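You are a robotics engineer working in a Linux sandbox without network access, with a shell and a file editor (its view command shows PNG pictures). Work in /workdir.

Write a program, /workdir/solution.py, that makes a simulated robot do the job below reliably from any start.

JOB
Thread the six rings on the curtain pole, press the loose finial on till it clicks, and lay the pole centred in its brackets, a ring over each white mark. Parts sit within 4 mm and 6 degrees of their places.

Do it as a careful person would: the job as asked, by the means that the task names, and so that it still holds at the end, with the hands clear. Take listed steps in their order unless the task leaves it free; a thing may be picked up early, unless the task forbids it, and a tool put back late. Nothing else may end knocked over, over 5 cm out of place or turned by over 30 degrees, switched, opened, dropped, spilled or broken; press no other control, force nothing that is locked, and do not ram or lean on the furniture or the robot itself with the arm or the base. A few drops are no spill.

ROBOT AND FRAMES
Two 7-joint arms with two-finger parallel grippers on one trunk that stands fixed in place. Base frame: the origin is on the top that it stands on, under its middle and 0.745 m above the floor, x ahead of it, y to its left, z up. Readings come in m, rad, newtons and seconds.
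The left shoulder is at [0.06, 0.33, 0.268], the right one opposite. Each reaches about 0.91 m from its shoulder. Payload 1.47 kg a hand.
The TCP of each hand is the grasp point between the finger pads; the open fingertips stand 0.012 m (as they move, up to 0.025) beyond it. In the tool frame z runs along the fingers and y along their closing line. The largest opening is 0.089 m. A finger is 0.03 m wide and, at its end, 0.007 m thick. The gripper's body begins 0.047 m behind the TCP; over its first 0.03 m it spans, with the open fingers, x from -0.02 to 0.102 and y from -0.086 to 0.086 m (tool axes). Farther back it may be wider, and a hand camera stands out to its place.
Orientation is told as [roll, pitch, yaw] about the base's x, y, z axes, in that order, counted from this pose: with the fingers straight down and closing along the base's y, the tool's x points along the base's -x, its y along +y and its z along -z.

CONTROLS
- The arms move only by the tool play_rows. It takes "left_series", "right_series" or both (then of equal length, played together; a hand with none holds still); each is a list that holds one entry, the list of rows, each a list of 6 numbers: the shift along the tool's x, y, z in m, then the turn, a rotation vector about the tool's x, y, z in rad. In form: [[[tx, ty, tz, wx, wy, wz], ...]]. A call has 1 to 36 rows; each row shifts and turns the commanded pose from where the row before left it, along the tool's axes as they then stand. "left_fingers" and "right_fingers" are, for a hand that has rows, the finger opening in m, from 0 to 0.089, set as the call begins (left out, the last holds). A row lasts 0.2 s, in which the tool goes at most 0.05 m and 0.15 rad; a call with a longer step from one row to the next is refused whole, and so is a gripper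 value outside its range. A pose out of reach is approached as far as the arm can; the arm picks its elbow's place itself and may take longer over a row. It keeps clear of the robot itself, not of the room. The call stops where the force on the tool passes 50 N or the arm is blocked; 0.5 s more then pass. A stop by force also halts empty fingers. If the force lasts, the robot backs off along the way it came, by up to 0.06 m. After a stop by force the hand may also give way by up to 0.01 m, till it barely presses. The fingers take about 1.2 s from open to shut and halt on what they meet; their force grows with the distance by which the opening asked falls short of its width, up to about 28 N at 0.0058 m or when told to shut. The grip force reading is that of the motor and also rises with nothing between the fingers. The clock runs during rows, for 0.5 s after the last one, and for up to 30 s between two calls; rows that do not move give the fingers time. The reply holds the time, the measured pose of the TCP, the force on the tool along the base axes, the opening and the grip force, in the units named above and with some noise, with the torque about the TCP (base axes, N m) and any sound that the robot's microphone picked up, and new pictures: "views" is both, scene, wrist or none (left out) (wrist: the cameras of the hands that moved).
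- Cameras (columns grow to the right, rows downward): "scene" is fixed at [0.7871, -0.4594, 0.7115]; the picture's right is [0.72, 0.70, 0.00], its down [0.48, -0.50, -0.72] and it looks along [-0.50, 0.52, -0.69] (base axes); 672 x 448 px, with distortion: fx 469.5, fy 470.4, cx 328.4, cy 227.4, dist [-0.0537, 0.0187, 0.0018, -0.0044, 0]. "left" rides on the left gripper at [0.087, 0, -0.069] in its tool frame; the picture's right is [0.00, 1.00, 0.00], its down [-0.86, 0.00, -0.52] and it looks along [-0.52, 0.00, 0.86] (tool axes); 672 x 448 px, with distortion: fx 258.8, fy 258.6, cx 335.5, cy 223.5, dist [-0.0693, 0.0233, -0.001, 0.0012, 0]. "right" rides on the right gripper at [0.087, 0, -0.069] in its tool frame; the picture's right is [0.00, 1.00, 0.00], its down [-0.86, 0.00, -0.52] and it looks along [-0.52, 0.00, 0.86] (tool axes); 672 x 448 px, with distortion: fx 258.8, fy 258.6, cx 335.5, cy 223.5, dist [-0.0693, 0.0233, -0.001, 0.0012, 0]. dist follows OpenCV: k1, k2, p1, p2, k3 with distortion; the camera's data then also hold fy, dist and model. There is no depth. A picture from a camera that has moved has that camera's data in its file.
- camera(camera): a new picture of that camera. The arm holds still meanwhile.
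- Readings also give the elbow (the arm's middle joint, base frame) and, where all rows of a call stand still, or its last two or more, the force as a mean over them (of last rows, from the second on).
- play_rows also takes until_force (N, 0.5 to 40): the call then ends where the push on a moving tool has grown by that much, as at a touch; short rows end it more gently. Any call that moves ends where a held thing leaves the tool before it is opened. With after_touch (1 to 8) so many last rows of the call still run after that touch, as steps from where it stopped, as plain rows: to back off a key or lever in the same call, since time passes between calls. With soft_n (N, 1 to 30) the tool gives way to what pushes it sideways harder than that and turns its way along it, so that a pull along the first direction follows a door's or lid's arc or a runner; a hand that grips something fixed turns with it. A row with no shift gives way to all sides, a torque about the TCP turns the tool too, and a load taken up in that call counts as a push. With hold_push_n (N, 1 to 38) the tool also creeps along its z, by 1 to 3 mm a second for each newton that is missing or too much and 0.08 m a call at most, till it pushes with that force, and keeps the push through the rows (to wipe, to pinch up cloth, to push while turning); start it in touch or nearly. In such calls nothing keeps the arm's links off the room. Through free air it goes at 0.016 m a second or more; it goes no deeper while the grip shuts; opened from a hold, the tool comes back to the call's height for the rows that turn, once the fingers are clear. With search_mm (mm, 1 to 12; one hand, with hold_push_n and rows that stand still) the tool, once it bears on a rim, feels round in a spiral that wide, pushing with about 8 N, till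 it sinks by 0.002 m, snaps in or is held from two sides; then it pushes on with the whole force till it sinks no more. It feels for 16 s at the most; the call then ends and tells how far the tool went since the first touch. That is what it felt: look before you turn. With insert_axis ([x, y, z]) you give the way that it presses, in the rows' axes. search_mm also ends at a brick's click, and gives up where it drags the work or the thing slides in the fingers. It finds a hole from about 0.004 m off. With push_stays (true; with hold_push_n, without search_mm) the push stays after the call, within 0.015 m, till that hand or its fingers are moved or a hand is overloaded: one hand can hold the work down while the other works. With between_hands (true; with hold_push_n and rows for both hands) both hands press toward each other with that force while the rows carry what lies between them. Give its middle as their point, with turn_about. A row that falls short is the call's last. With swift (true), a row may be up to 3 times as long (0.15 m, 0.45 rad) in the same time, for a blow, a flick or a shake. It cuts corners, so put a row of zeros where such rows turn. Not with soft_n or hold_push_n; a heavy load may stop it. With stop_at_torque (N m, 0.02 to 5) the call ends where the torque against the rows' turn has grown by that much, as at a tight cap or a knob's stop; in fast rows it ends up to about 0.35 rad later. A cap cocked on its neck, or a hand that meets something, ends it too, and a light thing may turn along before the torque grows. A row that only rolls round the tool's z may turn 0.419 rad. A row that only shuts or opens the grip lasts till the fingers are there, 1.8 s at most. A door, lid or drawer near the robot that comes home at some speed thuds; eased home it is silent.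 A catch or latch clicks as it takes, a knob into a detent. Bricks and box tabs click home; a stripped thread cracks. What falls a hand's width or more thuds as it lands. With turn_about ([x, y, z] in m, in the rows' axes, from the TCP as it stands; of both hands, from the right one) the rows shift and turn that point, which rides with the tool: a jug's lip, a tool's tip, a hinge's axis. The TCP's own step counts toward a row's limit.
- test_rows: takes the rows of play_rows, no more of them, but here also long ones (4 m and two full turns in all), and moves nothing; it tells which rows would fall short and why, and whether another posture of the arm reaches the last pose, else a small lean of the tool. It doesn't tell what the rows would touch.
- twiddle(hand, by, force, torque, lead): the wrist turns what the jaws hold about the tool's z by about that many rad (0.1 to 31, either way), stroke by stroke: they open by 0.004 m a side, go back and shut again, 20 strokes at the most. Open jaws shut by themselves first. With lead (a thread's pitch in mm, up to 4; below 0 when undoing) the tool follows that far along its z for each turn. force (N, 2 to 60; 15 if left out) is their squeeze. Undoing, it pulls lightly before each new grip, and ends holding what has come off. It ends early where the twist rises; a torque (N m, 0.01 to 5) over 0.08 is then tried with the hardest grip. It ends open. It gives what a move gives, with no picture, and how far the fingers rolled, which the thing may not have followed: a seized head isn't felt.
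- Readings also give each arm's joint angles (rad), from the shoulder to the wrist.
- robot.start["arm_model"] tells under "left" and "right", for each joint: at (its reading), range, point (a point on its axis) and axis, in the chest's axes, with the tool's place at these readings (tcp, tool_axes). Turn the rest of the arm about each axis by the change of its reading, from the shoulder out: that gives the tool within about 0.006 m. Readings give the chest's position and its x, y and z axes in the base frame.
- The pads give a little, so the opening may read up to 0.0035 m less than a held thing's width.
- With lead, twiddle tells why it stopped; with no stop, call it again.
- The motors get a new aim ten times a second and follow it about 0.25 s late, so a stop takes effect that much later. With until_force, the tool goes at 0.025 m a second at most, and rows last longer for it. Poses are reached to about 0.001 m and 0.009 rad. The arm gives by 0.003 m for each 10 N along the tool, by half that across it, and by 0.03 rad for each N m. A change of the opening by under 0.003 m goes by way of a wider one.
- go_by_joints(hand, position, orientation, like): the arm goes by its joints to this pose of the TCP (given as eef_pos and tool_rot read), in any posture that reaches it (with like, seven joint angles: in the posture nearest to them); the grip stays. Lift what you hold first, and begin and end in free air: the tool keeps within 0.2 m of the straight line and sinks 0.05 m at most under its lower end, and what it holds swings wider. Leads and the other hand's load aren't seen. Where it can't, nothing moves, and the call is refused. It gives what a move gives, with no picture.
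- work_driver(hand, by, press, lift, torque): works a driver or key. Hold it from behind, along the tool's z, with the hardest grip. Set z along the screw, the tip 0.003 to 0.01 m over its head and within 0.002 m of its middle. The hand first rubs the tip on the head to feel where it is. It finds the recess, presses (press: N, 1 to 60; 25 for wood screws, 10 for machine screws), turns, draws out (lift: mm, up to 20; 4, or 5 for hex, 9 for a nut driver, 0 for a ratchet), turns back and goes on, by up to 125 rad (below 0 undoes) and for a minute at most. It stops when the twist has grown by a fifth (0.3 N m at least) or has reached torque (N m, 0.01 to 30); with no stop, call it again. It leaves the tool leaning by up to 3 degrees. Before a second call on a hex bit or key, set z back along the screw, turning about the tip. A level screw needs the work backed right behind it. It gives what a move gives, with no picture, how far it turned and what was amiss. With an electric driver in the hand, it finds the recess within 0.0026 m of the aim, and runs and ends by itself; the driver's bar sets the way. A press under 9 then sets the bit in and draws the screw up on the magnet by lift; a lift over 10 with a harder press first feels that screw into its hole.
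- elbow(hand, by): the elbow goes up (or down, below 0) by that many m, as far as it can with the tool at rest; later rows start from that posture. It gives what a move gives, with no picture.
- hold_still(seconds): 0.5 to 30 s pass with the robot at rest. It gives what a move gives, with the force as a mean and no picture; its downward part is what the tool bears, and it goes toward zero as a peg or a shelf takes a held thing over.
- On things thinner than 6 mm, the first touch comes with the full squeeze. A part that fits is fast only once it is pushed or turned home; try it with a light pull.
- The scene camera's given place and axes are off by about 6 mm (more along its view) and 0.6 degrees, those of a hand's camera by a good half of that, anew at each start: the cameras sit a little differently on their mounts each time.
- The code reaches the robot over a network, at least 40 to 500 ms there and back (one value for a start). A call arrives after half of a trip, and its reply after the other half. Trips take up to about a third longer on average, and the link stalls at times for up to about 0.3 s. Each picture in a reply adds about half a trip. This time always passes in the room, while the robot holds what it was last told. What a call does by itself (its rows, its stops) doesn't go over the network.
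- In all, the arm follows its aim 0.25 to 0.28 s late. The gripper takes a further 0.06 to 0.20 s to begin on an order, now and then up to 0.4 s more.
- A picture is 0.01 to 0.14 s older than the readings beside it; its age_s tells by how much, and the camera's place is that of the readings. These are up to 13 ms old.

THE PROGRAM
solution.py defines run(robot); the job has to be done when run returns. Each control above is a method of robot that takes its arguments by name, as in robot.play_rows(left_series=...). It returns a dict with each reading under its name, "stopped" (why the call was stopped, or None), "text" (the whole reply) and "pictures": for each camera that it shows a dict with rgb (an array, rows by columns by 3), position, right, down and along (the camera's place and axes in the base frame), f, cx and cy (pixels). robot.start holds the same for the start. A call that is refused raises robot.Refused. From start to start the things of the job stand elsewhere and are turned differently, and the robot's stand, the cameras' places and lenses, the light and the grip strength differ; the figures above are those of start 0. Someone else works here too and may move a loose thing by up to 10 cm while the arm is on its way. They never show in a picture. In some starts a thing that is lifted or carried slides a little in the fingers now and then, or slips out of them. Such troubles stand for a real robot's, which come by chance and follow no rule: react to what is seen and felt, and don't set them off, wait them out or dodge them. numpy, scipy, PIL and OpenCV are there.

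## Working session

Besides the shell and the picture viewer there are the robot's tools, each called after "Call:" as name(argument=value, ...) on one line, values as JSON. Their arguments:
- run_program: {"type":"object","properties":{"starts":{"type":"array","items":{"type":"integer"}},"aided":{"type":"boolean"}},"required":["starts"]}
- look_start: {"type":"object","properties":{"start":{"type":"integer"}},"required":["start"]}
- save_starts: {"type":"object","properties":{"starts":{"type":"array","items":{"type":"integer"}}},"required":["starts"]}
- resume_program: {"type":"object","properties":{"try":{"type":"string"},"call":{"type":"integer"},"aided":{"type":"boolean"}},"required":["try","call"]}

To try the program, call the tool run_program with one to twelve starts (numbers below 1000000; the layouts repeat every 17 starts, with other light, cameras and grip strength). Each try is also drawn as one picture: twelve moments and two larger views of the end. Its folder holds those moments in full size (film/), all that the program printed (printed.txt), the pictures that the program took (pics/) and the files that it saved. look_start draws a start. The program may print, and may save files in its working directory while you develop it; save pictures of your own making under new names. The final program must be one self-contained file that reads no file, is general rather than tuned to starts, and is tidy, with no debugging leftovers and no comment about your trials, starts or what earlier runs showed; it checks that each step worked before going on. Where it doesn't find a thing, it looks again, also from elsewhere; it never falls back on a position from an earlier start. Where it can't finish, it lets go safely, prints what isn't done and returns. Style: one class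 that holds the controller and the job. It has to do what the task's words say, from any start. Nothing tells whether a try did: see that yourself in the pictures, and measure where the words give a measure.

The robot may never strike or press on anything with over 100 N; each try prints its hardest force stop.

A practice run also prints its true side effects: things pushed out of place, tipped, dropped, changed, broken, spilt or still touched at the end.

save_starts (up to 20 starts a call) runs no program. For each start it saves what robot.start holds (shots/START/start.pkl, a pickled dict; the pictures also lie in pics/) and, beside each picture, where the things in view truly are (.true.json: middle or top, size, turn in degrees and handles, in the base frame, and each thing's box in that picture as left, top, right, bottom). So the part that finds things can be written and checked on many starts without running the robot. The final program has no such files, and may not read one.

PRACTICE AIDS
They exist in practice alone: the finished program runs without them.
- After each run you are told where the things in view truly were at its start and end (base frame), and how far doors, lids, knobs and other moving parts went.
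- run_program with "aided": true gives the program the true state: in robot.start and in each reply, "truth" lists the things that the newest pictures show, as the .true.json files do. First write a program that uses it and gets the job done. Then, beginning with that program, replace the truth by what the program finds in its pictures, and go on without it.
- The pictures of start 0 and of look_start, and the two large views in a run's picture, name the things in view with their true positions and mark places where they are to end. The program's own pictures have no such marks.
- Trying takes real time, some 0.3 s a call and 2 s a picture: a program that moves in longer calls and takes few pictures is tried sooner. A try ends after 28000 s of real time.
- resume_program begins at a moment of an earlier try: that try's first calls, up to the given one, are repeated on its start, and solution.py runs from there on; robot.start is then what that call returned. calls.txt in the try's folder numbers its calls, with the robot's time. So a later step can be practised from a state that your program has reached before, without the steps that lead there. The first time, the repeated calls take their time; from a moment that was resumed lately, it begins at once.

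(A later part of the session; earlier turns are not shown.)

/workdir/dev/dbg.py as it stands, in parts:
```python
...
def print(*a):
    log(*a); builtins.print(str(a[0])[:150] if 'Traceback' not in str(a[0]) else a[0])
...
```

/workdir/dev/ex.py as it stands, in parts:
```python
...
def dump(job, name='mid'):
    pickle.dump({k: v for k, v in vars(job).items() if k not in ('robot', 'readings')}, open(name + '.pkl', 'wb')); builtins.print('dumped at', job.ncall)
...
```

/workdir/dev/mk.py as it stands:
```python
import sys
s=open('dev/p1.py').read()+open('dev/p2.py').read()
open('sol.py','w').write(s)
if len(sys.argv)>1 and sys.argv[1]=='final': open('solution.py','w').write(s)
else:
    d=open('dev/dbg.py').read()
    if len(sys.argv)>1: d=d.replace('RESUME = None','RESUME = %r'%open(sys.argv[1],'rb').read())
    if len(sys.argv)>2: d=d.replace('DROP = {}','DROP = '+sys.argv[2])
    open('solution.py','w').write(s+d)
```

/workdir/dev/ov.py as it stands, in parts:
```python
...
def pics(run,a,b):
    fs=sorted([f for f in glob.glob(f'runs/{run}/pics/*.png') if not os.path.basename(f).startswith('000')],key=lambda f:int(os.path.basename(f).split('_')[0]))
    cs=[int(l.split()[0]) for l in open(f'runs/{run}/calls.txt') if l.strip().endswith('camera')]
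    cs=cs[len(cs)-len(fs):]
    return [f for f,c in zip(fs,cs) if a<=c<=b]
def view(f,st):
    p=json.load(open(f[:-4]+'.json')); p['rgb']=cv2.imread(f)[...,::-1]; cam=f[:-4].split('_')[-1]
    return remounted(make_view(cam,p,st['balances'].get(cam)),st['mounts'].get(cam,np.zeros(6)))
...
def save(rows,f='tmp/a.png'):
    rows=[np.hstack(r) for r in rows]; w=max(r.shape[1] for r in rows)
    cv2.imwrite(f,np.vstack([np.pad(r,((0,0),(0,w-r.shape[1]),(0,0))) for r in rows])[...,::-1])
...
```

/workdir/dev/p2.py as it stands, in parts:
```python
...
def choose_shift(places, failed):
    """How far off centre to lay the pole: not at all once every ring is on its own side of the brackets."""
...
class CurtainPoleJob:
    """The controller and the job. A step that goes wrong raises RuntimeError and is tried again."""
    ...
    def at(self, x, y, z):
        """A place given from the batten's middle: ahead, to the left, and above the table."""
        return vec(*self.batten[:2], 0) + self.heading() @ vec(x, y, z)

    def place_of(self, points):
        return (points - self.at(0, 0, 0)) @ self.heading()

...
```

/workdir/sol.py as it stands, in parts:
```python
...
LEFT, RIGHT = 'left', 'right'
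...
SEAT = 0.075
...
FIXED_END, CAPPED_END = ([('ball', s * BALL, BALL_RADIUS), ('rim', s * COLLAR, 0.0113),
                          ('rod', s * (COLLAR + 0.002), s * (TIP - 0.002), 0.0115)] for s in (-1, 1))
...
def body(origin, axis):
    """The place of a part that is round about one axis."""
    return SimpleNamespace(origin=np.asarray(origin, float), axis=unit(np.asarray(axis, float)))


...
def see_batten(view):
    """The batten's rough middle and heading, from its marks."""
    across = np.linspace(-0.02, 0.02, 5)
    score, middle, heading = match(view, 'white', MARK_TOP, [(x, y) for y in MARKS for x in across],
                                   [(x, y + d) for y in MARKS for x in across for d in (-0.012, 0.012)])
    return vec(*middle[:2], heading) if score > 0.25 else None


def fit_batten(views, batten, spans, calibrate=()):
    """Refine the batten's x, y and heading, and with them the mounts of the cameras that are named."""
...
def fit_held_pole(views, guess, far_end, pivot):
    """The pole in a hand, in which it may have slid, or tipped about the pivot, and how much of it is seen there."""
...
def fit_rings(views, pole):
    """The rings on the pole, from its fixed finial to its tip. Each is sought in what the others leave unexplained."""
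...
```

Call:
run_program(starts=[200,201,202,203,204,205,206,207,208,209,210,211])

```text
start 200: the program ran to its end; ended at 669 s after 444 calls; force stops 0; side effects: none; picture: runs/051_start200/film.png
truly, at the start (base frame, m): curtain pole middle [0.531, -0.159, 0.037], turned 180.0 degrees; curtain ring middle [0.55, 0.19, 0.034], turned 0.0 degrees; curtain ring middle [0.508, 0.19, 0.034], turned 0.0 degrees; curtain ring middle [0.466, 0.19, 0.034], turned 0.0 degrees; curtain ring middle [0.424, 0.19, 0.034], turned 0.0 degrees; curtain ring middle [0.382, 0.19, 0.034], turned 0.0 degrees; curtain ring middle [0.34, 0.19, 0.034], turned 0.0 degrees; loose finial middle [0.324, -0.292, 0.037], turned 61.0 degrees; curtain batten middle [0.395, -0.14, 0.049], turned 90.0 degrees; blue work board middle [0.445, -0.14, 0.018], turned 90.0 degrees
truly, at the end (base frame, m): curtain pole middle [0.395, -0.158, 0.075], turned 180.0 degrees; curtain ring middle [0.394, -0.314, 0.064], turned -91.0 degrees; curtain ring middle [0.394, -0.23, 0.064], turned -91.0 degrees; curtain ring middle [0.394, -0.169, 0.064], turned -91.0 degrees; curtain ring middle [0.394, -0.111, 0.064], turned -90.0 degrees; curtain ring middle [0.396, -0.051, 0.064], turned -91.0 degrees; curtain ring middle [0.395, 0.034, 0.064], turned -90.0 degrees; loose finial middle [0.395, 0.081, 0.075], turned 0.0 degrees
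Done: the pole lies centred in its brackets, with a ring over each mark.

start 201: the program ran to its end; ended at 840 s after 625 calls; force stops 0; side effects: none; picture: runs/051_start201/film.png
truly, at the start (base frame, m): curtain pole middle [0.431, -0.159, 0.037], turned 180.0 degrees; curtain ring middle [0.45, 0.19, 0.034], turned 0.0 degrees; curtain ring middle [0.408, 0.19, 0.034], turned 0.0 degrees; curtain ring middle [0.366, 0.19, 0.034], turned 0.0 degrees; curtain ring middle [0.324, 0.19, 0.034], turned 0.0 degrees; curtain ring middle [0.282, 0.19, 0.034], turned 0.0 degrees; curtain ring middle [0.24, 0.19, 0.034], turned 0.0 degrees; loose finial middle [0.408, -0.508, 0.037], turned -85.0 degrees; blue work board middle [0.345, -0.14, 0.018], turned 90.0 degrees; curtain batten middle [0.295, -0.14, 0.049], turned 90.0 degrees
truly, at the end (base frame, m): curtain pole middle [0.295, -0.158, 0.075], turned -180.0 degrees; curtain ring middle [0.295, -0.314, 0.064], turned -89.0 degrees; curtain ring middle [0.294, -0.229, 0.064], turned -90.0 degrees; curtain ring middle [0.293, -0.17, 0.064], turned -90.0 degrees; curtain ring middle [0.293, -0.11, 0.064], turned -89.0 degrees; curtain ring middle [0.294, -0.049, 0.064], turned -88.0 degrees; curtain ring middle [0.294, 0.036, 0.064], turned -89.0 degrees; loose finial middle [0.294, 0.081, 0.075], turned -180.0 degrees
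Setback: the right hand lost what it held.
Done: the pole lies centred in its brackets, with a ring over each mark.

start 202: the program ran to its end; ended at 692 s after 483 calls; force stops 0; side effects: none; picture: runs/051_start202/film.png
truly, at the start (base frame, m): curtain pole middle [0.531, -0.159, 0.037], turned 180.0 degrees; curtain ring middle [0.55, 0.19, 0.034], turned 0.0 degrees; curtain ring middle [0.508, 0.19, 0.034], turned 0.0 degrees; curtain ring middle [0.466, 0.19, 0.034], turned 0.0 degrees; curtain ring middle [0.424, 0.19, 0.034], turned 0.0 degrees; curtain ring middle [0.382, 0.19, 0.034], turned 0.0 degrees; curtain ring middle [0.34, 0.19, 0.034], turned 0.0 degrees; loose finial middle [0.412, -0.602, 0.028], turned 13.0 degrees; curtain batten middle [0.395, -0.14, 0.049], turned 90.0 degrees; blue work board middle [0.445, -0.14, 0.018], turned 90.0 degrees
truly, at the end (base frame, m): curtain pole middle [0.396, -0.158, 0.075], turned -180.0 degrees; curtain ring middle [0.396, -0.315, 0.064], turned -89.0 degrees; curtain ring middle [0.397, -0.23, 0.064], turned -90.0 degrees; curtain ring middle [0.397, -0.169, 0.064], turned -90.0 degrees; curtain ring middle [0.397, -0.109, 0.064], turned -89.0 degrees; curtain ring middle [0.396, -0.051, 0.064], turned -89.0 degrees; curtain ring middle [0.394, 0.035, 0.064], turned -88.0 degrees; loose finial middle [0.395, 0.081, 0.075], turned 0.0 degrees
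Done: the pole lies centred in its brackets, with a ring over each mark.

start 203: the program ran to its end; ended at 622 s after 468 calls; force stops 0; side effects: none; picture: runs/051_start203/film.png
truly, at the start (base frame, m): curtain pole middle [0.531, -0.059, 0.037], turned 180.0 degrees; curtain ring middle [0.55, 0.29, 0.034], turned 0.0 degrees; curtain ring middle [0.508, 0.29, 0.034], turned 0.0 degrees; curtain ring middle [0.466, 0.29, 0.034], turned 0.0 degrees; curtain ring middle [0.424, 0.29, 0.034], turned 0.0 degrees; curtain ring middle [0.382, 0.29, 0.034], turned 0.0 degrees; curtain ring middle [0.34, 0.29, 0.034], turned 0.0 degrees; loose finial middle [0.481, -0.382, 0.037], turned 139.0 degrees; curtain batten middle [0.395, -0.04, 0.049], turned 90.0 degrees; blue work board middle [0.445, -0.04, 0.018], turned 90.0 degrees
truly, at the end (base frame, m): curtain pole middle [0.396, -0.059, 0.075], turned 180.0 degrees; curtain ring middle [0.394, -0.216, 0.064], turned -90.0 degrees; curtain ring middle [0.396, -0.131, 0.064], turned -91.0 degrees; curtain ring middle [0.396, -0.071, 0.064], turned -91.0 degrees; curtain ring middle [0.395, -0.01, 0.064], turned -91.0 degrees; curtain ring middle [0.395, 0.049, 0.064], turned -90.0 degrees; curtain ring middle [0.395, 0.135, 0.064], turned -90.0 degrees; loose finial middle [0.397, 0.18, 0.075], turned 180.0 degrees
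Done: the pole lies centred in its brackets, with a ring over each mark.

start 204: the program ran to its end; ended at 620 s after 462 calls; force stops 0; side effects: none; picture: runs/051_start204/film.png
truly, at the start (base frame, m): curtain pole middle [0.431, -0.109, 0.037], turned 180.0 degrees; curtain ring middle [0.45, 0.24, 0.034], turned 0.0 degrees; curtain ring middle [0.408, 0.24, 0.034], turned 0.0 degrees; curtain ring middle [0.366, 0.24, 0.034], turned 0.0 degrees; curtain ring middle [0.324, 0.24, 0.034], turned 0.0 degrees; curtain ring middle [0.282, 0.24, 0.034], turned 0.0 degrees; curtain ring middle [0.24, 0.24, 0.034], turned 0.0 degrees; loose finial middle [0.21, -0.149, 0.037], turned 146.0 degrees; blue work board middle [0.345, -0.09, 0.018], turned 90.0 degrees; curtain batten middle [0.295, -0.09, 0.049], turned 90.0 degrees
truly, at the end (base frame, m): curtain pole middle [0.295, -0.109, 0.075], turned 180.0 degrees; curtain ring middle [0.295, -0.264, 0.064], turned -90.0 degrees; curtain ring middle [0.296, -0.18, 0.064], turned -89.0 degrees; curtain ring middle [0.294, -0.12, 0.064], turned -90.0 degrees; curtain ring middle [0.294, -0.059, 0.064], turned -91.0 degrees; curtain ring middle [0.294, 0.0, 0.064], turned -88.0 degrees; curtain ring middle [0.294, 0.086, 0.064], turned -90.0 degrees; loose finial middle [0.295, 0.13, 0.075], turned 0.0 degrees
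Done: the pole lies centred in its brackets, with a ring over each mark.

start 205: the program ran to its end; ended at 731 s after 537 calls; force stops 0; side effects: none; picture: runs/051_start205/film.png
truly, at the start (base frame, m): curtain pole middle [0.531, -0.109, 0.037], turned 180.0 degrees; curtain ring middle [0.55, 0.24, 0.034], turned 0.0 degrees; curtain ring middle [0.508, 0.24, 0.034], turned 0.0 degrees; curtain ring middle [0.466, 0.24, 0.034], turned 0.0 degrees; curtain ring middle [0.424, 0.24, 0.034], turned 0.0 degrees; curtain ring middle [0.382, 0.24, 0.034], turned 0.0 degrees; curtain ring middle [0.34, 0.24, 0.034], turned 0.0 degrees; loose finial middle [0.463, -0.183, 0.037], turned -146.0 degrees; curtain batten middle [0.395, -0.09, 0.049], turned 90.0 degrees; blue work board middle [0.445, -0.09, 0.018], turned 90.0 degrees
truly, at the end (base frame, m): curtain pole middle [0.395, -0.108, 0.075], turned 180.0 degrees; curtain ring middle [0.393, -0.265, 0.064], turned -92.0 degrees; curtain ring middle [0.396, -0.18, 0.064], turned -90.0 degrees; curtain ring middle [0.396, -0.121, 0.064], turned -89.0 degrees; curtain ring middle [0.394, -0.058, 0.064], turned -92.0 degrees; curtain ring middle [0.394, -0.001, 0.064], turned -89.0 degrees; curtain ring middle [0.395, 0.085, 0.064], turned -90.0 degrees; loose finial middle [0.396, 0.131, 0.075], turned 180.0 degrees
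Done: the pole lies centred in its brackets, with a ring over each mark.

start 206: the program ran to its end; ended at 709 s after 445 calls; force stops 0; side effects: none; picture: runs/051_start206/film.png
truly, at the start (base frame, m): curtain pole middle [0.531, -0.159, 0.037], turned 180.0 degrees; curtain ring middle [0.55, 0.19, 0.034], turned 0.0 degrees; curtain ring middle [0.508, 0.19, 0.034], turned 0.0 degrees; curtain ring middle [0.466, 0.19, 0.034], turned 0.0 degrees; curtain ring middle [0.424, 0.19, 0.034], turned 0.0 degrees; curtain ring middle [0.382, 0.19, 0.034], turned 0.0 degrees; curtain ring middle [0.34, 0.19, 0.034], turned 0.0 degrees; loose finial middle [0.351, -0.498, 0.037], turned 25.0 degrees; curtain batten middle [0.395, -0.14, 0.049], turned 90.0 degrees; blue work board middle [0.445, -0.14, 0.018], turned 90.0 degrees
truly, at the end (base frame, m): curtain pole middle [0.396, -0.16, 0.075], turned -180.0 degrees; curtain ring middle [0.397, -0.315, 0.064], turned -92.0 degrees; curtain ring middle [0.396, -0.23, 0.064], turned -91.0 degrees; curtain ring middle [0.395, -0.17, 0.064], turned -90.0 degrees; curtain ring middle [0.395, -0.11, 0.064], turned -91.0 degrees; curtain ring middle [0.394, -0.05, 0.064], turned -90.0 degrees; curtain ring middle [0.394, 0.033, 0.064], turned -90.0 degrees; loose finial middle [0.395, 0.079, 0.075], turned 0.0 degrees
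Done: the pole lies centred in its brackets, with a ring over each mark.

start 207: the program ran to its end; ended at 749 s after 455 calls; force stops 0; side effects: none; picture: runs/051_start207/film.png
truly, at the start (base frame, m): curtain pole middle [0.481, -0.159, 0.037], turned 180.0 degrees; curtain ring middle [0.5, 0.19, 0.034], turned 0.0 degrees; curtain ring middle [0.458, 0.19, 0.034], turned 0.0 degrees; curtain ring middle [0.416, 0.19, 0.034], turned 0.0 degrees; curtain ring middle [0.374, 0.19, 0.034], turned 0.0 degrees; curtain ring middle [0.332, 0.19, 0.034], turned 0.0 degrees; curtain ring middle [0.29, 0.19, 0.034], turned 0.0 degrees; loose finial middle [0.284, -0.431, 0.037], turned -26.0 degrees; curtain batten middle [0.345, -0.14, 0.049], turned 90.0 degrees; blue work board middle [0.395, -0.14, 0.018], turned 90.0 degrees
truly, at the end (base frame, m): curtain pole middle [0.346, -0.157, 0.075], turned -180.0 degrees; curtain ring middle [0.345, -0.315, 0.064], turned -91.0 degrees; curtain ring middle [0.347, -0.23, 0.064], turned -90.0 degrees; curtain ring middle [0.346, -0.171, 0.064], turned -91.0 degrees; curtain ring middle [0.347, -0.11, 0.064], turned -90.0 degrees; curtain ring middle [0.346, -0.051, 0.064], turned -91.0 degrees; curtain ring middle [0.344, 0.036, 0.064], turned -90.0 degrees; loose finial middle [0.346, 0.082, 0.075], turned 0.0 degrees
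Done: the pole lies centred in its brackets, with a ring over each mark.

start 208: the program ran to its end; ended at 897 s after 629 calls; force stops 0; side effects: none; picture: runs/051_start208/film.png
truly, at the start (base frame, m): curtain pole middle [0.531, -0.109, 0.037], turned 180.0 degrees; curtain ring middle [0.55, 0.24, 0.034], turned 0.0 degrees; curtain ring middle [0.508, 0.24, 0.034], turned 0.0 degrees; curtain ring middle [0.466, 0.24, 0.034], turned 0.0 degrees; curtain ring middle [0.424, 0.24, 0.034], turned 0.0 degrees; curtain ring middle [0.382, 0.24, 0.034], turned 0.0 degrees; curtain ring middle [0.34, 0.24, 0.034], turned 0.0 degrees; loose finial middle [0.48, -0.377, 0.037], turned 145.0 degrees; curtain batten middle [0.395, -0.09, 0.049], turned 90.0 degrees; blue work board middle [0.445, -0.09, 0.018], turned 90.0 degrees
truly, at the end (base frame, m): curtain pole middle [0.396, -0.108, 0.075], turned -180.0 degrees; curtain ring middle [0.398, -0.265, 0.064], turned -90.0 degrees; curtain ring middle [0.397, -0.181, 0.064], turned -90.0 degrees; curtain ring middle [0.397, -0.121, 0.064], turned -91.0 degrees; curtain ring middle [0.397, -0.061, 0.064], turned -90.0 degrees; curtain ring middle [0.397, -0.001, 0.064], turned -89.0 degrees; curtain ring middle [0.397, 0.083, 0.064], turned -90.0 degrees; loose finial middle [0.396, 0.131, 0.075], turned -180.0 degrees
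Done: the pole lies centred in its brackets, with a ring over each mark.

start 209: the program ran to its end; ended at 1174 s after 827 calls; force stops 2, the hardest at 56 N; side effects: none; picture: runs/051_start209/film.png
truly, at the start (base frame, m): curtain pole middle [0.531, -0.159, 0.037], turned 180.0 degrees; curtain ring middle [0.55, 0.19, 0.034], turned 0.0 degrees; curtain ring middle [0.508, 0.19, 0.034], turned 0.0 degrees; curtain ring middle [0.466, 0.19, 0.034], turned 0.0 degrees; curtain ring middle [0.424, 0.19, 0.034], turned 0.0 degrees; curtain ring middle [0.382, 0.19, 0.034], turned 0.0 degrees; curtain ring middle [0.34, 0.19, 0.034], turned 0.0 degrees; loose finial middle [0.534, -0.444, 0.037], turned -83.0 degrees; curtain batten middle [0.395, -0.14, 0.049], turned 90.0 degrees; blue work board middle [0.445, -0.14, 0.018], turned 90.0 degrees
truly, at the end (base frame, m): curtain pole middle [0.383, -0.127, 0.075], turned 176.0 degrees; curtain ring middle [0.396, 0.061, 0.07], turned -90.0 degrees; curtain ring middle [0.397, 0.069, 0.066], turned -87.0 degrees; curtain ring middle [0.398, 0.077, 0.068], turned -87.0 degrees; curtain ring middle [0.4, 0.084, 0.073], turned -87.0 degrees; curtain ring middle [0.4, 0.096, 0.069], turned -90.0 degrees; curtain ring middle [0.4, 0.109, 0.068], turned -95.0 degrees; loose finial middle [0.397, 0.112, 0.075], turned -4.0 degrees
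Setback: the right hand lost what it held.
Setback: the fingers missed the finial.
Setback: the fingers missed the finial.
Setback: the fingers missed the finial.
Setback: the fingers missed the finial.
Setback: the right arm was stopped (stopped in row 4 (right hand): the force on the tool passed its limit at 50 N (the readings are from after the stop); the commanded pose is now the measured one).
Setback: the right arm was stopped (stopped in row 2 (right hand): the force on the tool passed its limit at 56 N (the readings are from after the stop); the commanded pose is now the measured one).
Setback: the finial did not click.
Setback: the finial did not click.
Setback: the finial did not click.
Setback: the right hand lost what it held.
Setback: the right hand lost what it held.
Setback: the pole came down on something.
Setback: the pole came down on something.
Setback: the left hand lost what it held.
Setback: only 5 rings were seen on the pole.
Setback: only 5 rings were seen on the pole.
Setback: only 5 rings were seen on the pole.
Setback: only 4 rings were seen on the pole.
Setback: only 3 rings were seen on the pole.
Setback: only 3 rings were seen on the pole.
Not done: centring the pole and its rings.

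start 210: the program ran to its end; ended at 822 s after 608 calls; force stops 0; side effects: none; picture: runs/051_start210/film.png
truly, at the start (base frame, m): curtain pole middle [0.531, -0.109, 0.037], turned 180.0 degrees; curtain ring middle [0.55, 0.24, 0.034], turned 0.0 degrees; curtain ring middle [0.508, 0.24, 0.034], turned 0.0 degrees; curtain ring middle [0.466, 0.24, 0.034], turned 0.0 degrees; curtain ring middle [0.424, 0.24, 0.034], turned 0.0 degrees; curtain ring middle [0.382, 0.24, 0.034], turned 0.0 degrees; curtain ring middle [0.34, 0.24, 0.034], turned 0.0 degrees; loose finial middle [0.356, -0.538, 0.028], turned -49.0 degrees; curtain batten middle [0.395, -0.09, 0.049], turned 90.0 degrees; blue work board middle [0.445, -0.09, 0.018], turned 90.0 degrees
truly, at the end (base frame, m): curtain pole middle [0.397, -0.109, 0.075], turned -180.0 degrees; curtain ring middle [0.398, -0.265, 0.064], turned -89.0 degrees; curtain ring middle [0.396, -0.181, 0.064], turned -89.0 degrees; curtain ring middle [0.396, -0.119, 0.064], turned -89.0 degrees; curtain ring middle [0.396, -0.06, 0.064], turned -90.0 degrees; curtain ring middle [0.396, 0.0, 0.064], turned -88.0 degrees; curtain ring middle [0.397, 0.084, 0.064], turned -89.0 degrees; loose finial middle [0.396, 0.13, 0.075], turned -180.0 degrees
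Setback: the right hand lost what it held.
Done: the pole lies centred in its brackets, with a ring over each mark.

start 211: the program ran to its end; ended at 601 s after 456 calls; force stops 0; side effects: none; picture: runs/051_start211/film.png
truly, at the start (base frame, m): curtain pole middle [0.481, -0.109, 0.037], turned 180.0 degrees; curtain ring middle [0.5, 0.24, 0.034], turned 0.0 degrees; curtain ring middle [0.458, 0.24, 0.034], turned 0.0 degrees; curtain ring middle [0.416, 0.24, 0.034], turned 0.0 degrees; curtain ring middle [0.374, 0.24, 0.034], turned 0.0 degrees; curtain ring middle [0.332, 0.24, 0.034], turned 0.0 degrees; curtain ring middle [0.29, 0.24, 0.034], turned 0.0 degrees; loose finial middle [0.392, -0.375, 0.037], turned -172.0 degrees; curtain batten middle [0.345, -0.09, 0.049], turned 90.0 degrees; blue work board middle [0.395, -0.09, 0.018], turned 90.0 degrees
truly, at the end (base frame, m): curtain pole middle [0.346, -0.109, 0.075], turned -180.0 degrees; curtain ring middle [0.348, -0.264, 0.064], turned -90.0 degrees; curtain ring middle [0.347, -0.179, 0.064], turned -90.0 degrees; curtain ring middle [0.346, -0.12, 0.064], turned -90.0 degrees; curtain ring middle [0.345, -0.059, 0.064], turned -89.0 degrees; curtain ring middle [0.345, 0.0, 0.064], turned -89.0 degrees; curtain ring middle [0.344, 0.085, 0.064], turned -90.0 degrees; loose finial middle [0.345, 0.13, 0.075], turned -180.0 degrees
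Done: the pole lies centred in its brackets, with a ring over each mark.
```

```bash
cd /workdir; ls runs/051_start209; ls runs/051_start209/film; ls runs/051_start209/pics | grep png | wc -l; cmp solution.py tmp/solution_051.py && echo same; sed -n '100,330p' runs/051_start209/calls.txt | awk '{printf "%s:%s:%s ", $1,$2,substr($4,1,4)} END {print ""}'
```

```text
calls.txt
film
film.png
pics
printed.txt
solution.py
00_0s.png
01_37s.png
02_85s.png
03_121s.png
04_192s.png
05_265s.png
06_410s.png
07_564s.png
08_697s.png
09_817s.png
10_1008s.png
11_1174s.png
163
same
100:139.4:play 101:140.4:play 102:140.5:came 103:143.2:play 104:145.0:play 105:147.0:play 106:147.1:came 107:149.7:play 108:149.8:came 109:151.7:play 110:151.8:came 111:153.8:play 112:155.2:play 113:156.2:play 114:157.2:play 115:157.3:came 116:160.8:play 117:162.3:play 118:163.9:play 119:165.5:play 120:167.7:play 121:169.8:play 122:171.0:play 123:173.2:play 124:174.8:play 125:177.3:play 126:177.4:came 127:179.2:play 128:179.2:came 129:181.7:play 130:181.8:came 131:184.6:play 132:186.2:play 133:187.2:play 134:188.3:play 135:188.4:came 136:191.8:play 137:193.4:play 138:195.3:play 139:196.9:play 140:198.5:play 141:199.7:play 142:201.1:play 143:203.1:play 144:204.5:play 145:204.6:came 146:206.3:play 147:206.4:came 148:208.1:play 149:208.2:came 150:210.2:play 151:211.9:play 152:212.9:play 153:213.9:play 154:214.0:came 155:217.5:play 156:219.1:play 157:220.5:play 158:221.9:play 159:223.3:play 160:225.5:play 161:227.1:play 162:229.1:play 163:230.5:play 164:230.6:came 165:232.3:play 166:232.4:came 167:234.2:play 168:234.3:came 169:236.4:play 170:238.0:play 171:239.0:play 172:240.0:play 173:240.1:came 174:243.0:play 175:244.1:play 176:245.7:play 177:247.5:play 178:249.1:play 179:250.5:play 180:251.9:play 181:253.7:play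 182:254.9:play 183:256.3:play 184:256.4:came 185:258.2:play 186:258.3:came 187:260.2:play 188:260.3:came 189:262.9:play 190:264.7:play 191:267.4:play 192:269.4:play 193:271.0:play 194:272.1:play 195:273.1:play 196:273.2:came 197:275.1:play 198:276.2:play 199:277.9:play 200:279.5:play 201:281.1:play 202:282.5:play 203:284.3:play 204:286.1:play 205:287.9:play 206:289.9:play 207:291.5:play 208:293.2:play 209:293.3:came 210:295.1:play 211:295.2:came 212:296.9:play 213:297.1:came 214:299.7:play 215:301.7:play 216:303.1:play 217:304.5:play 218:306.3:play 219:308.4:play 220:310.5:play 221:312.1:play 222:312.2:came 223:313.9:play 224:314.1:came 225:315.9:play 226:316.0:came 227:318.6:play 228:320.6:play 229:322.1:play 230:323.6:play 231:324.6:play 232:326.0:play 233:327.8:play 234:330.0:play 235:331.4:play 236:333.0:play 237:333.1:came 238:334.9:play 239:335.1:came 240:336.7:play 241:336.8:came 242:339.4:play 243:341.2:play 244:343.2:play 245:344.6:play 246:345.7:play 247:346.7:play 248:346.8:came 249:349.0:play 250:351.4:play 251:352.4:play 252:353.9:play 253:355.5:play 254:357.1:play 255:360.1:play 256:362.3:play 257:364.7:play 258:367.3:play 259:368.5:elbo 260:370.3:play 261:372.4:play 262:373.4:play 263:373.5:came 264:373.6:came 265:375.9:play 266:378.3:play 267:378.4:came 268:378.6:came 269:381.4:play 270:383.4:play 271:385.4:play 272:386.6:elbo 273:388.7:play 274:390.9:play 275:392.9:play 276:393.8:elbo 277:395.8:play 278:398.0:play 279:398.1:came 280:399.7:play 281:399.8:came 282:401.5:play 283:401.6:came 284:403.0:play 285:404.4:play 286:404.5:came 287:406.0:play 288:406.1:came 289:407.8:play 290:407.9:came 291:410.2:elbo 292:412.2:play 293:414.2:play 294:416.4:play 295:418.1:play 296:419.1:play 297:420.1:play 298:426.1:play 299:427.5:play 300:428.9:play 301:430.3:play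 302:431.7:play 303:433.1:play 304:434.6:play 305:436.1:play 306:437.5:play 307:438.9:play 308:441.1:play 309:444.3:play 310:445.6:elbo 311:447.6:play 312:449.8:play 313:451.4:play 314:452.3:elbo 315:454.4:play 316:456.4:play 317:458.6:play 318:460.4:play 319:462.4:play 320:464.8:play 321:467.4:play 322:469.3:play 323:471.3:play 324:472.5:play 325:472.6:came 326:472.8:came 327:475.1:play 328:477.5:play 329:477.6:came 330:477.7:came 
```

View /workdir/runs/051_start209/film.png

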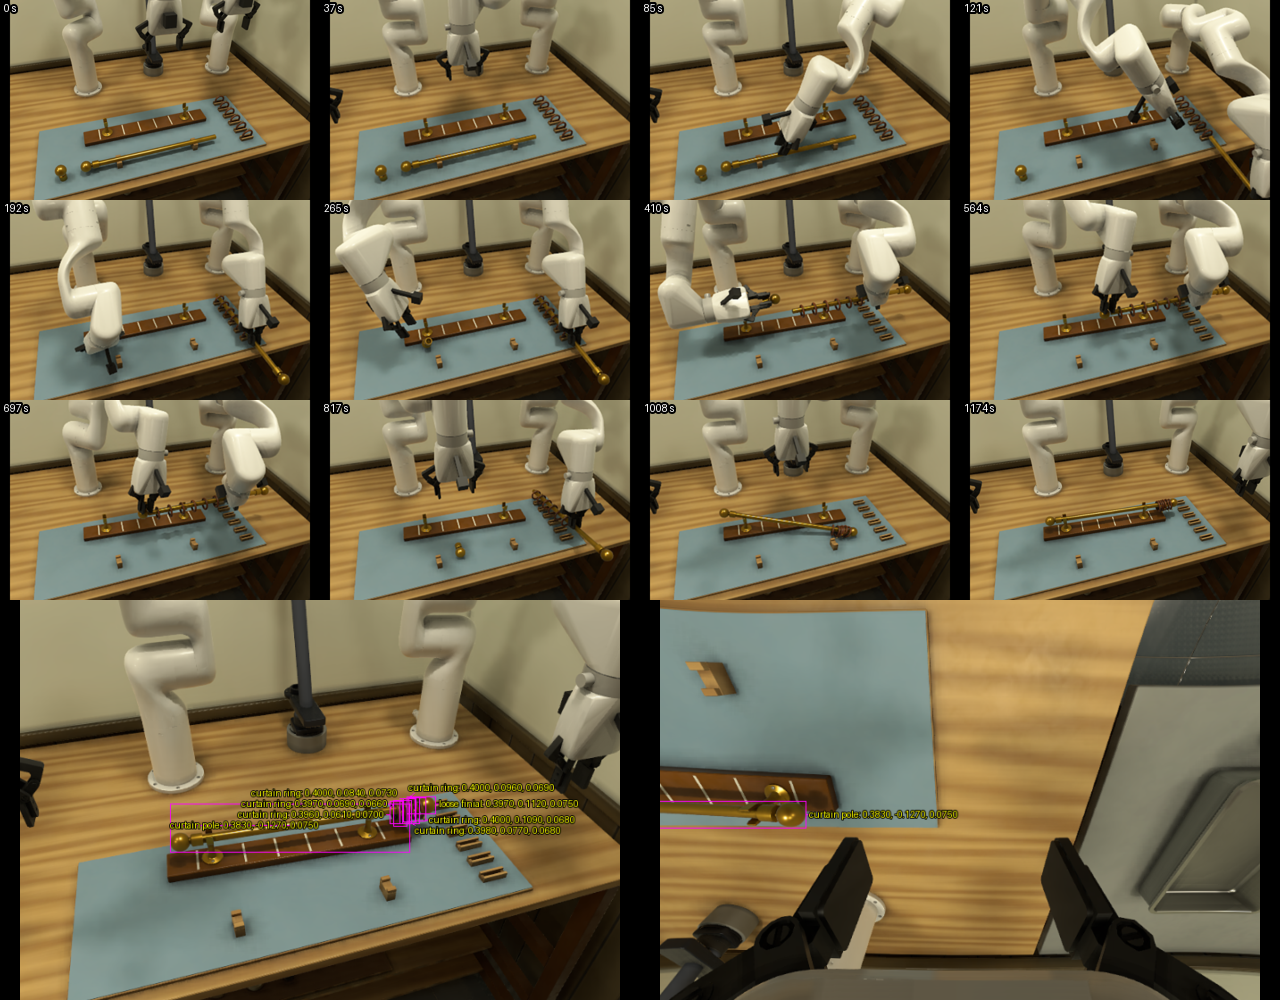

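```bash
cd /workdir && cat > dev/sheet.py <<'E'
import sys; sys.path.insert(0,'dev')
from ov import *
run=sys.argv[1]; ims=[]
for n in map(int,sys.argv[2:]):
    f=pics(run,n,n)[0]; im=cv2.resize(cv2.imread(f)[...,::-1],(448,299),interpolation=cv2.INTER_AREA).copy()
    cv2.putText(im,'%d %s'%(n,f.split('_')[-1][0]),(4,18),0,.6,(255,0,0),2); ims.append(im)
save([ims[i:i+3] for i in range(0,len(ims),3)])
E
python3 dev/sheet.py 051_start209 115 126 128 135 145 154 164 173 184 196 222 248
```

```text
(no output)
```

View /workdir/tmp/a.png

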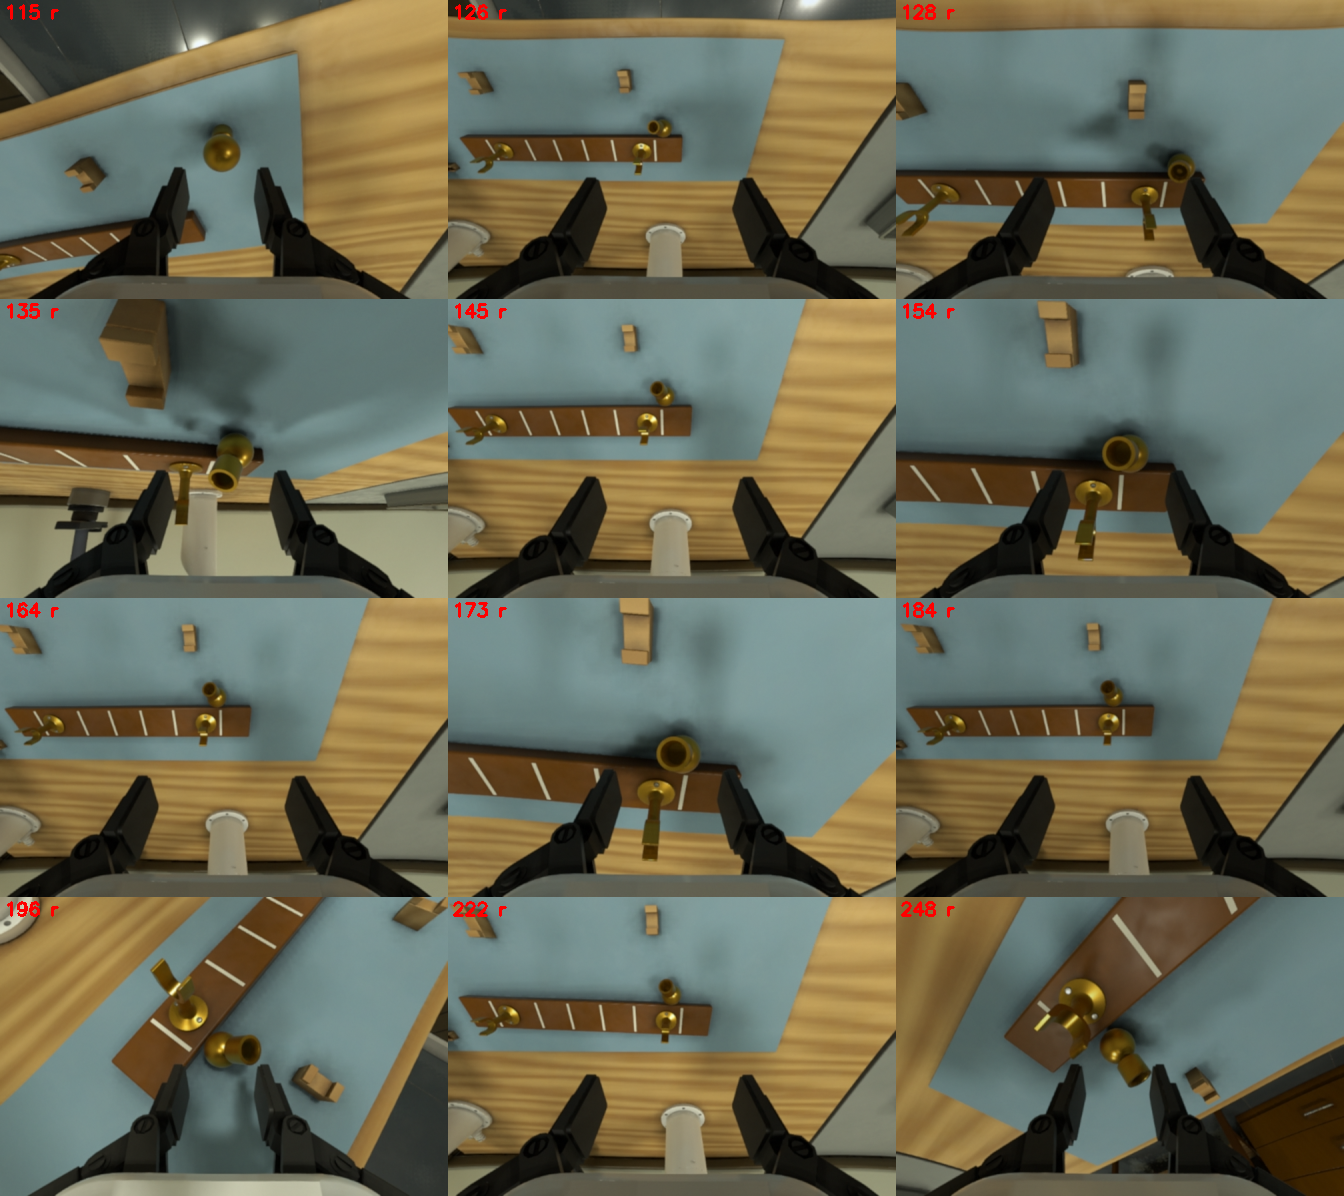

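```bash
cd /workdir && awk '$4=="camera" && $1>255 {printf "%s:%d ", $1,$2} END {print ""}' runs/051_start209/calls.txt; python3 dev/sheet.py 051_start209 263 264 267 268 279 281 283 286 288 290 325 326
```

```text
263:373 264:373 267:378 268:378 279:398 281:399 283:401 286:404 288:406 290:407 325:472 326:472 329:477 330:477 339:495 341:496 343:498 346:501 348:503 350:504 423:609 424:609 427:614 428:614 437:631 439:633 441:635 515:740 516:740 519:745 520:745 529:762 543:786 545:788 547:790 553:799 564:817 567:820 570:823 572:825 579:836 590:857 591:857 595:863 596:863 605:881 607:882 609:884 612:887 614:889 616:891 640:933 643:937 644:937 646:940 647:940 669:979 672:982 673:982 675:984 676:984 690:1007 692:1010 694:1011 702:1022 704:1024 706:1026 714:1037 716:1039 718:1040 726:1053 728:1055 730:1057 734:1064 747:1083 750:1085 751:1085 753:1088 754:1088 764:1105 766:1107 768:1108 770:1110 772:1111 774:1113 777:1116 785:1129 787:1130 789:1132 791:1134 793:1136 795:1137 798:1140 806:1151 808:1153 810:1155 812:1156 814:1158 816:1159 819:1162 
```

View /workdir/tmp/a.png

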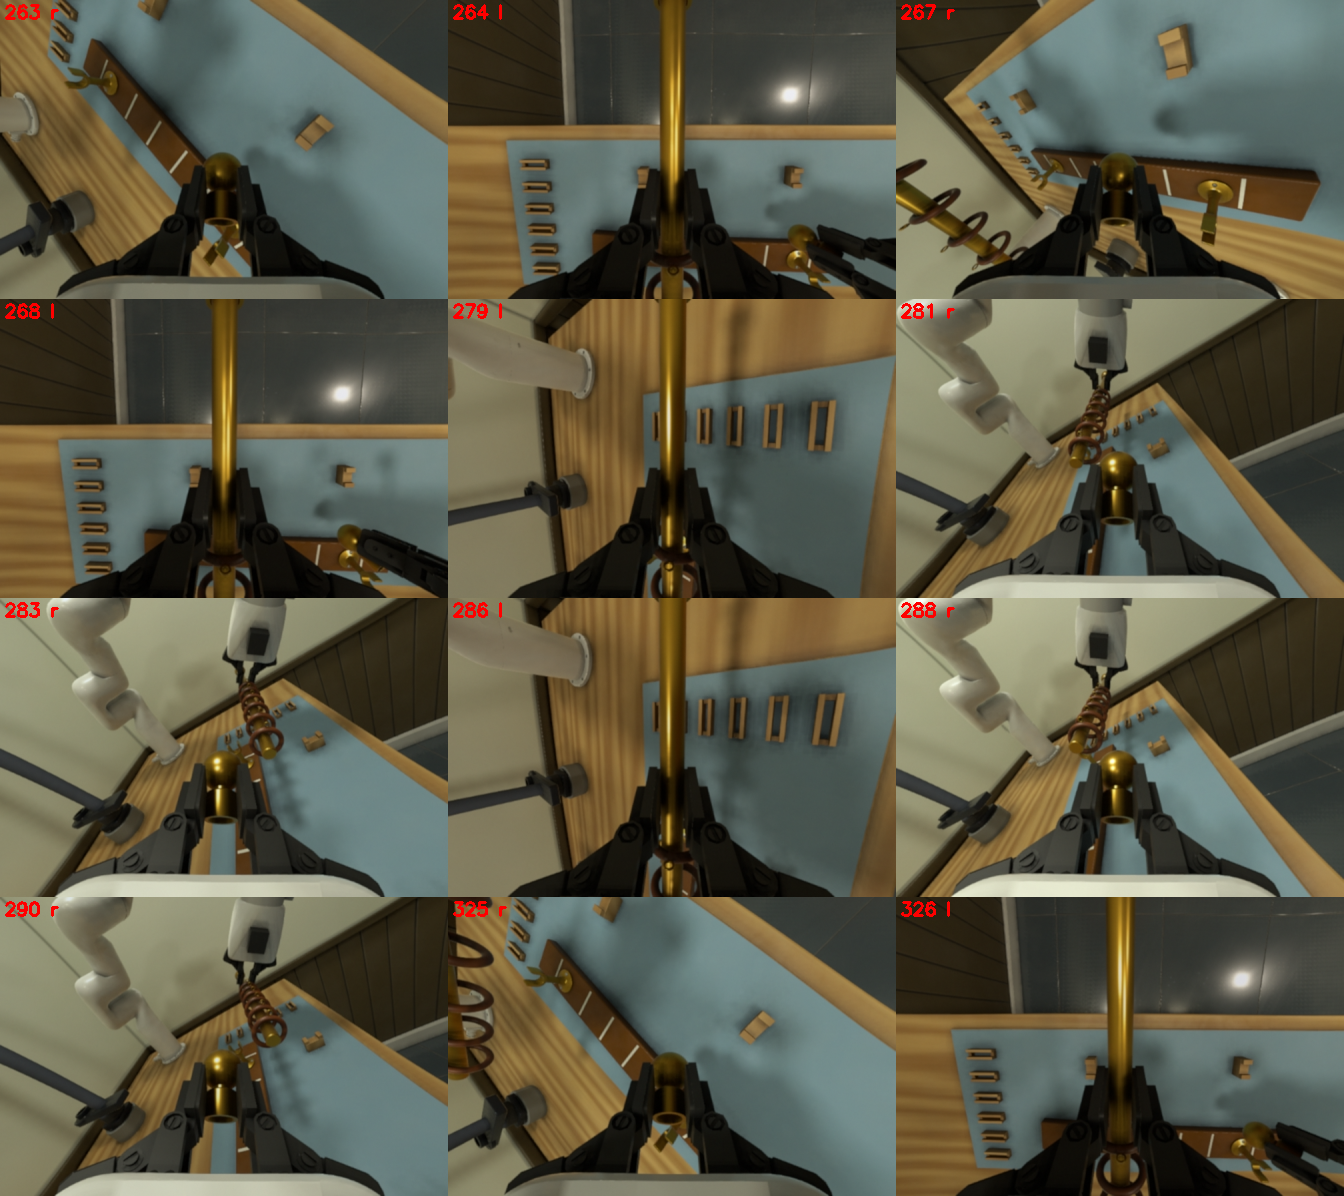

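```bash
cd /workdir && python3 dev/sheet.py 051_start209 609 614 640 643 646 669 672 675 690 694 747 753; sed -n '616,690p' runs/051_start209/calls.txt | awk '{printf "%s:%s:%s ", $1,$2,substr($4,1,4)} END {print ""}'
```

```text
616:891.4:came 617:894.5:play 618:896.8:play 619:898.4:play 620:899.4:play 621:900.4:play 622:902.4:play 623:903.9:play 624:904.9:play 625:906.4:play 626:908.0:play 627:909.5:play 628:910.9:play 629:913.5:play 630:915.6:play 631:917.4:play 632:919.0:play 633:921.2:play 634:923.6:play 635:925.9:play 636:928.3:play 637:929.7:play 638:931.5:play 639:933.6:play 640:933.7:came 641:935.9:play 642:937.3:play 643:937.4:came 644:937.5:came 645:940.0:play 646:940.1:came 647:940.3:came 648:943.0:play 649:944.0:play 650:945.0:play 651:947.5:play 652:948.8:play 653:950.6:play 654:953.0:play 655:954.8:play 656:956.6:play 657:958.8:play 658:961.2:play 659:963.0:play 660:965.0:play 661:966.8:play 662:968.6:play 663:970.6:play 664:972.9:play 665:975.3:play 666:976.8:play 667:977.8:play 668:979.2:play 669:979.3:came 670:980.5:play 671:982.0:play 672:982.0:came 673:982.2:came 674:984.7:play 675:984.8:came 676:984.9:came 677:987.6:play 678:988.7:play 679:989.7:play 680:992.2:play 681:993.5:play 682:995.4:play 683:997.0:play 684:999.5:play 685:1001.2:play 686:1002.2:play 687:1004.0:play 688:1005.8:play 689:1007.8:play 690:1007.9:came 
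```

View /workdir/tmp/a.png

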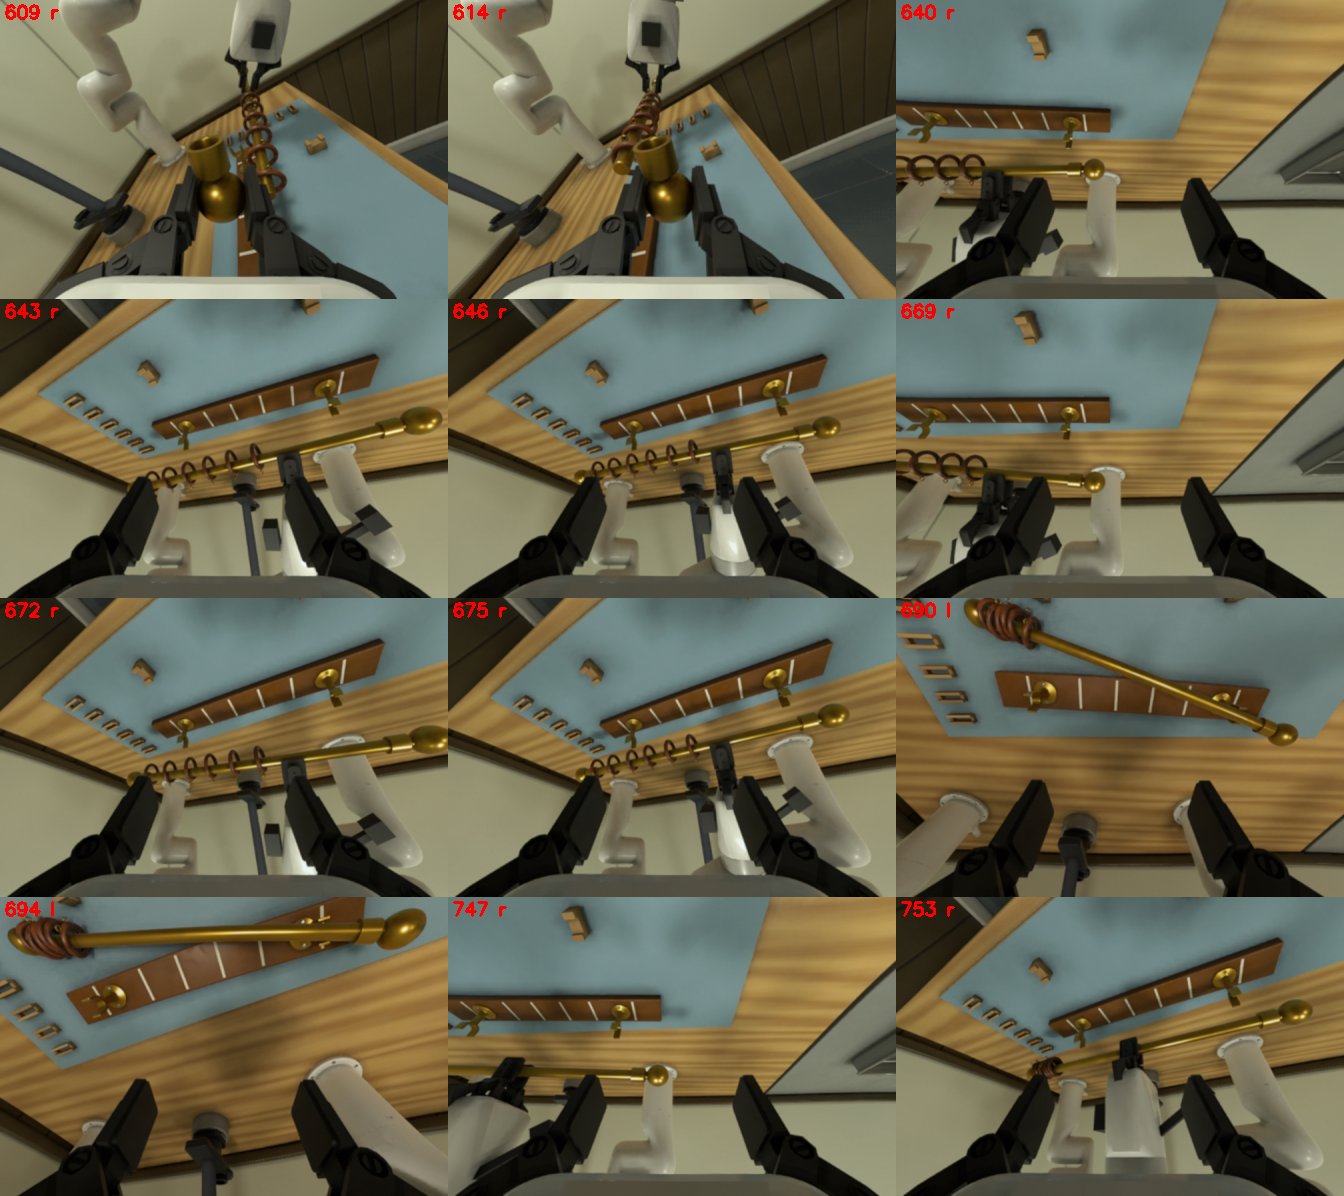

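```bash
cd /workdir && python3 dev/mk.py final && cat > dev/t57.py <<'E'
import sys; sys.path.insert(0,'dev')
from ov import *
def calib(run):
    fs=pics(run,1,45)[:9]; st=dict(balances={},mounts={})
    v=view(fs[0],st); b,_,_=fit_batten([v],see_batten(v),(8,5,3,2)); st['balances']['right']=v.balance
    V=[]
    for i,f in enumerate(fs[1:]):
        V.append(view(f,st))
        if i%4==0: st['balances'][V[-1].camera]=V[-1].balance
    b,m,s=fit_batten(V,b,(10,10,6,4,2,2),(LEFT,RIGHT)); st['mounts']=m; st['batten']=b; return st
if __name__=='__main__':
    run='051_start209'; st=calib(run); b=st['batten']; print(b*1e3); pickle.dump(st,open('tmp/st209.pkl','wb'))
    job=CurtainPoleJob(SimpleNamespace(start={})); vars(job).update(st)
    g=lambda n:view(pics(run,n,n)[0],st)
    for n in (126,184,222,564): 
        bb,_,s=fit_batten([g(n)],b,(10,6,3,2)); print(n,(bb-b)*(1e3,1e3,57.3),s)
    for a,c,l,d,e in ((640,643,644,646,647),(669,672,673,675,676)):
        V=[g(a),g(c),g(l)]; bb,_,s=fit_batten(V[:2],job.batten,(6,3,2)); print('batten',(bb-b)*(1e3,1e3,57.3),s); job.batten=bb
        b2,_,s=fit_batten(V[:2]+[g(d)],job.batten,(10,6,3,2,2)); print('  again',(b2-b)*(1e3,1e3,57.3),s)
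        p,s=fit_held_pole(V,body(job.at(0,0,.17),Y),CAPPED_END,body(job.at(0,-.07,.17),X)); print('pole',job.place_of(p.origin)*1e3,p.axis*57.3,s)
        R=fit_rings(V[:2],p); pl=np.array([r.place for r in R]); print(pl*1e3,[round(r.score,2) for r in R],'shift',choose_shift(pl,[]))
        sh=choose_shift(pl,[])
        p,s=fit_held_pole([g(d),g(e)],body(job.at(0,sh,SEAT+.06),Y),CAPPED_END,body(job.at(0,sh-.07,SEAT+.06),X)); print('pole',job.place_of(p.origin)*1e3,p.axis*57.3,s)
        print(np.array([r.place for r in fit_rings([g(d)],p)])*1e3)
E
python3 dev/t57.py
```

```text
[ 395.3 -140.     3. ]
126 [-0.2 -0.4 -0.1] 0.9848484848484849
184 [-0.7 -0.6 -0.1] 0.9772727272727273
222 [-11.5  -0.5  -2.7] 0.9772727272727273
564 [-12.8  -0.7  -3.1] 0.9393939393939394
batten [-12.4  -0.3  -3.1] 0.9696969696969697
  again [-12.2  -0.4  -3.2] 0.9696969696969697
pole [ 15.4  -1.2 161.7] [ 1.  57.2  2.3] 0.4185267857142857Traceback (most recent call last):
  File "/workdir/dev/t57.py", line 21, in <module>
    R=fit_rings(V[:2],p); pl=np.array([r.place for r in R]); print(pl*1e3,[round(r.score,2) for r in R],'shift',choose_shift(pl,[]))
                                                                                                                ~~~~~~~~~~~~^^^^^^^
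  File "/workdir/sol.py", line 542, in choose_shift
    return min(np.arange(-32, 33) / 1000, key=cost)
  File "/workdir/sol.py", line 538, in cost
    if strays(places).any():
       ~~~~~~^^^^^^^^
  File "/workdir/sol.py", line 528, in strays
    beyond = (np.abs(places) - FORK) * np.where(np.abs(MARKS) > FORK, 1, -1)
             ~~~~~~~~~~~~~~~~~~~~~~~~^~~~~~~~~~~~~~~~~~~~~~~~~~~~~~~~~~~~~~~
ValueError: operands could not be broadcast together with shapes (5,) (6,) 
```

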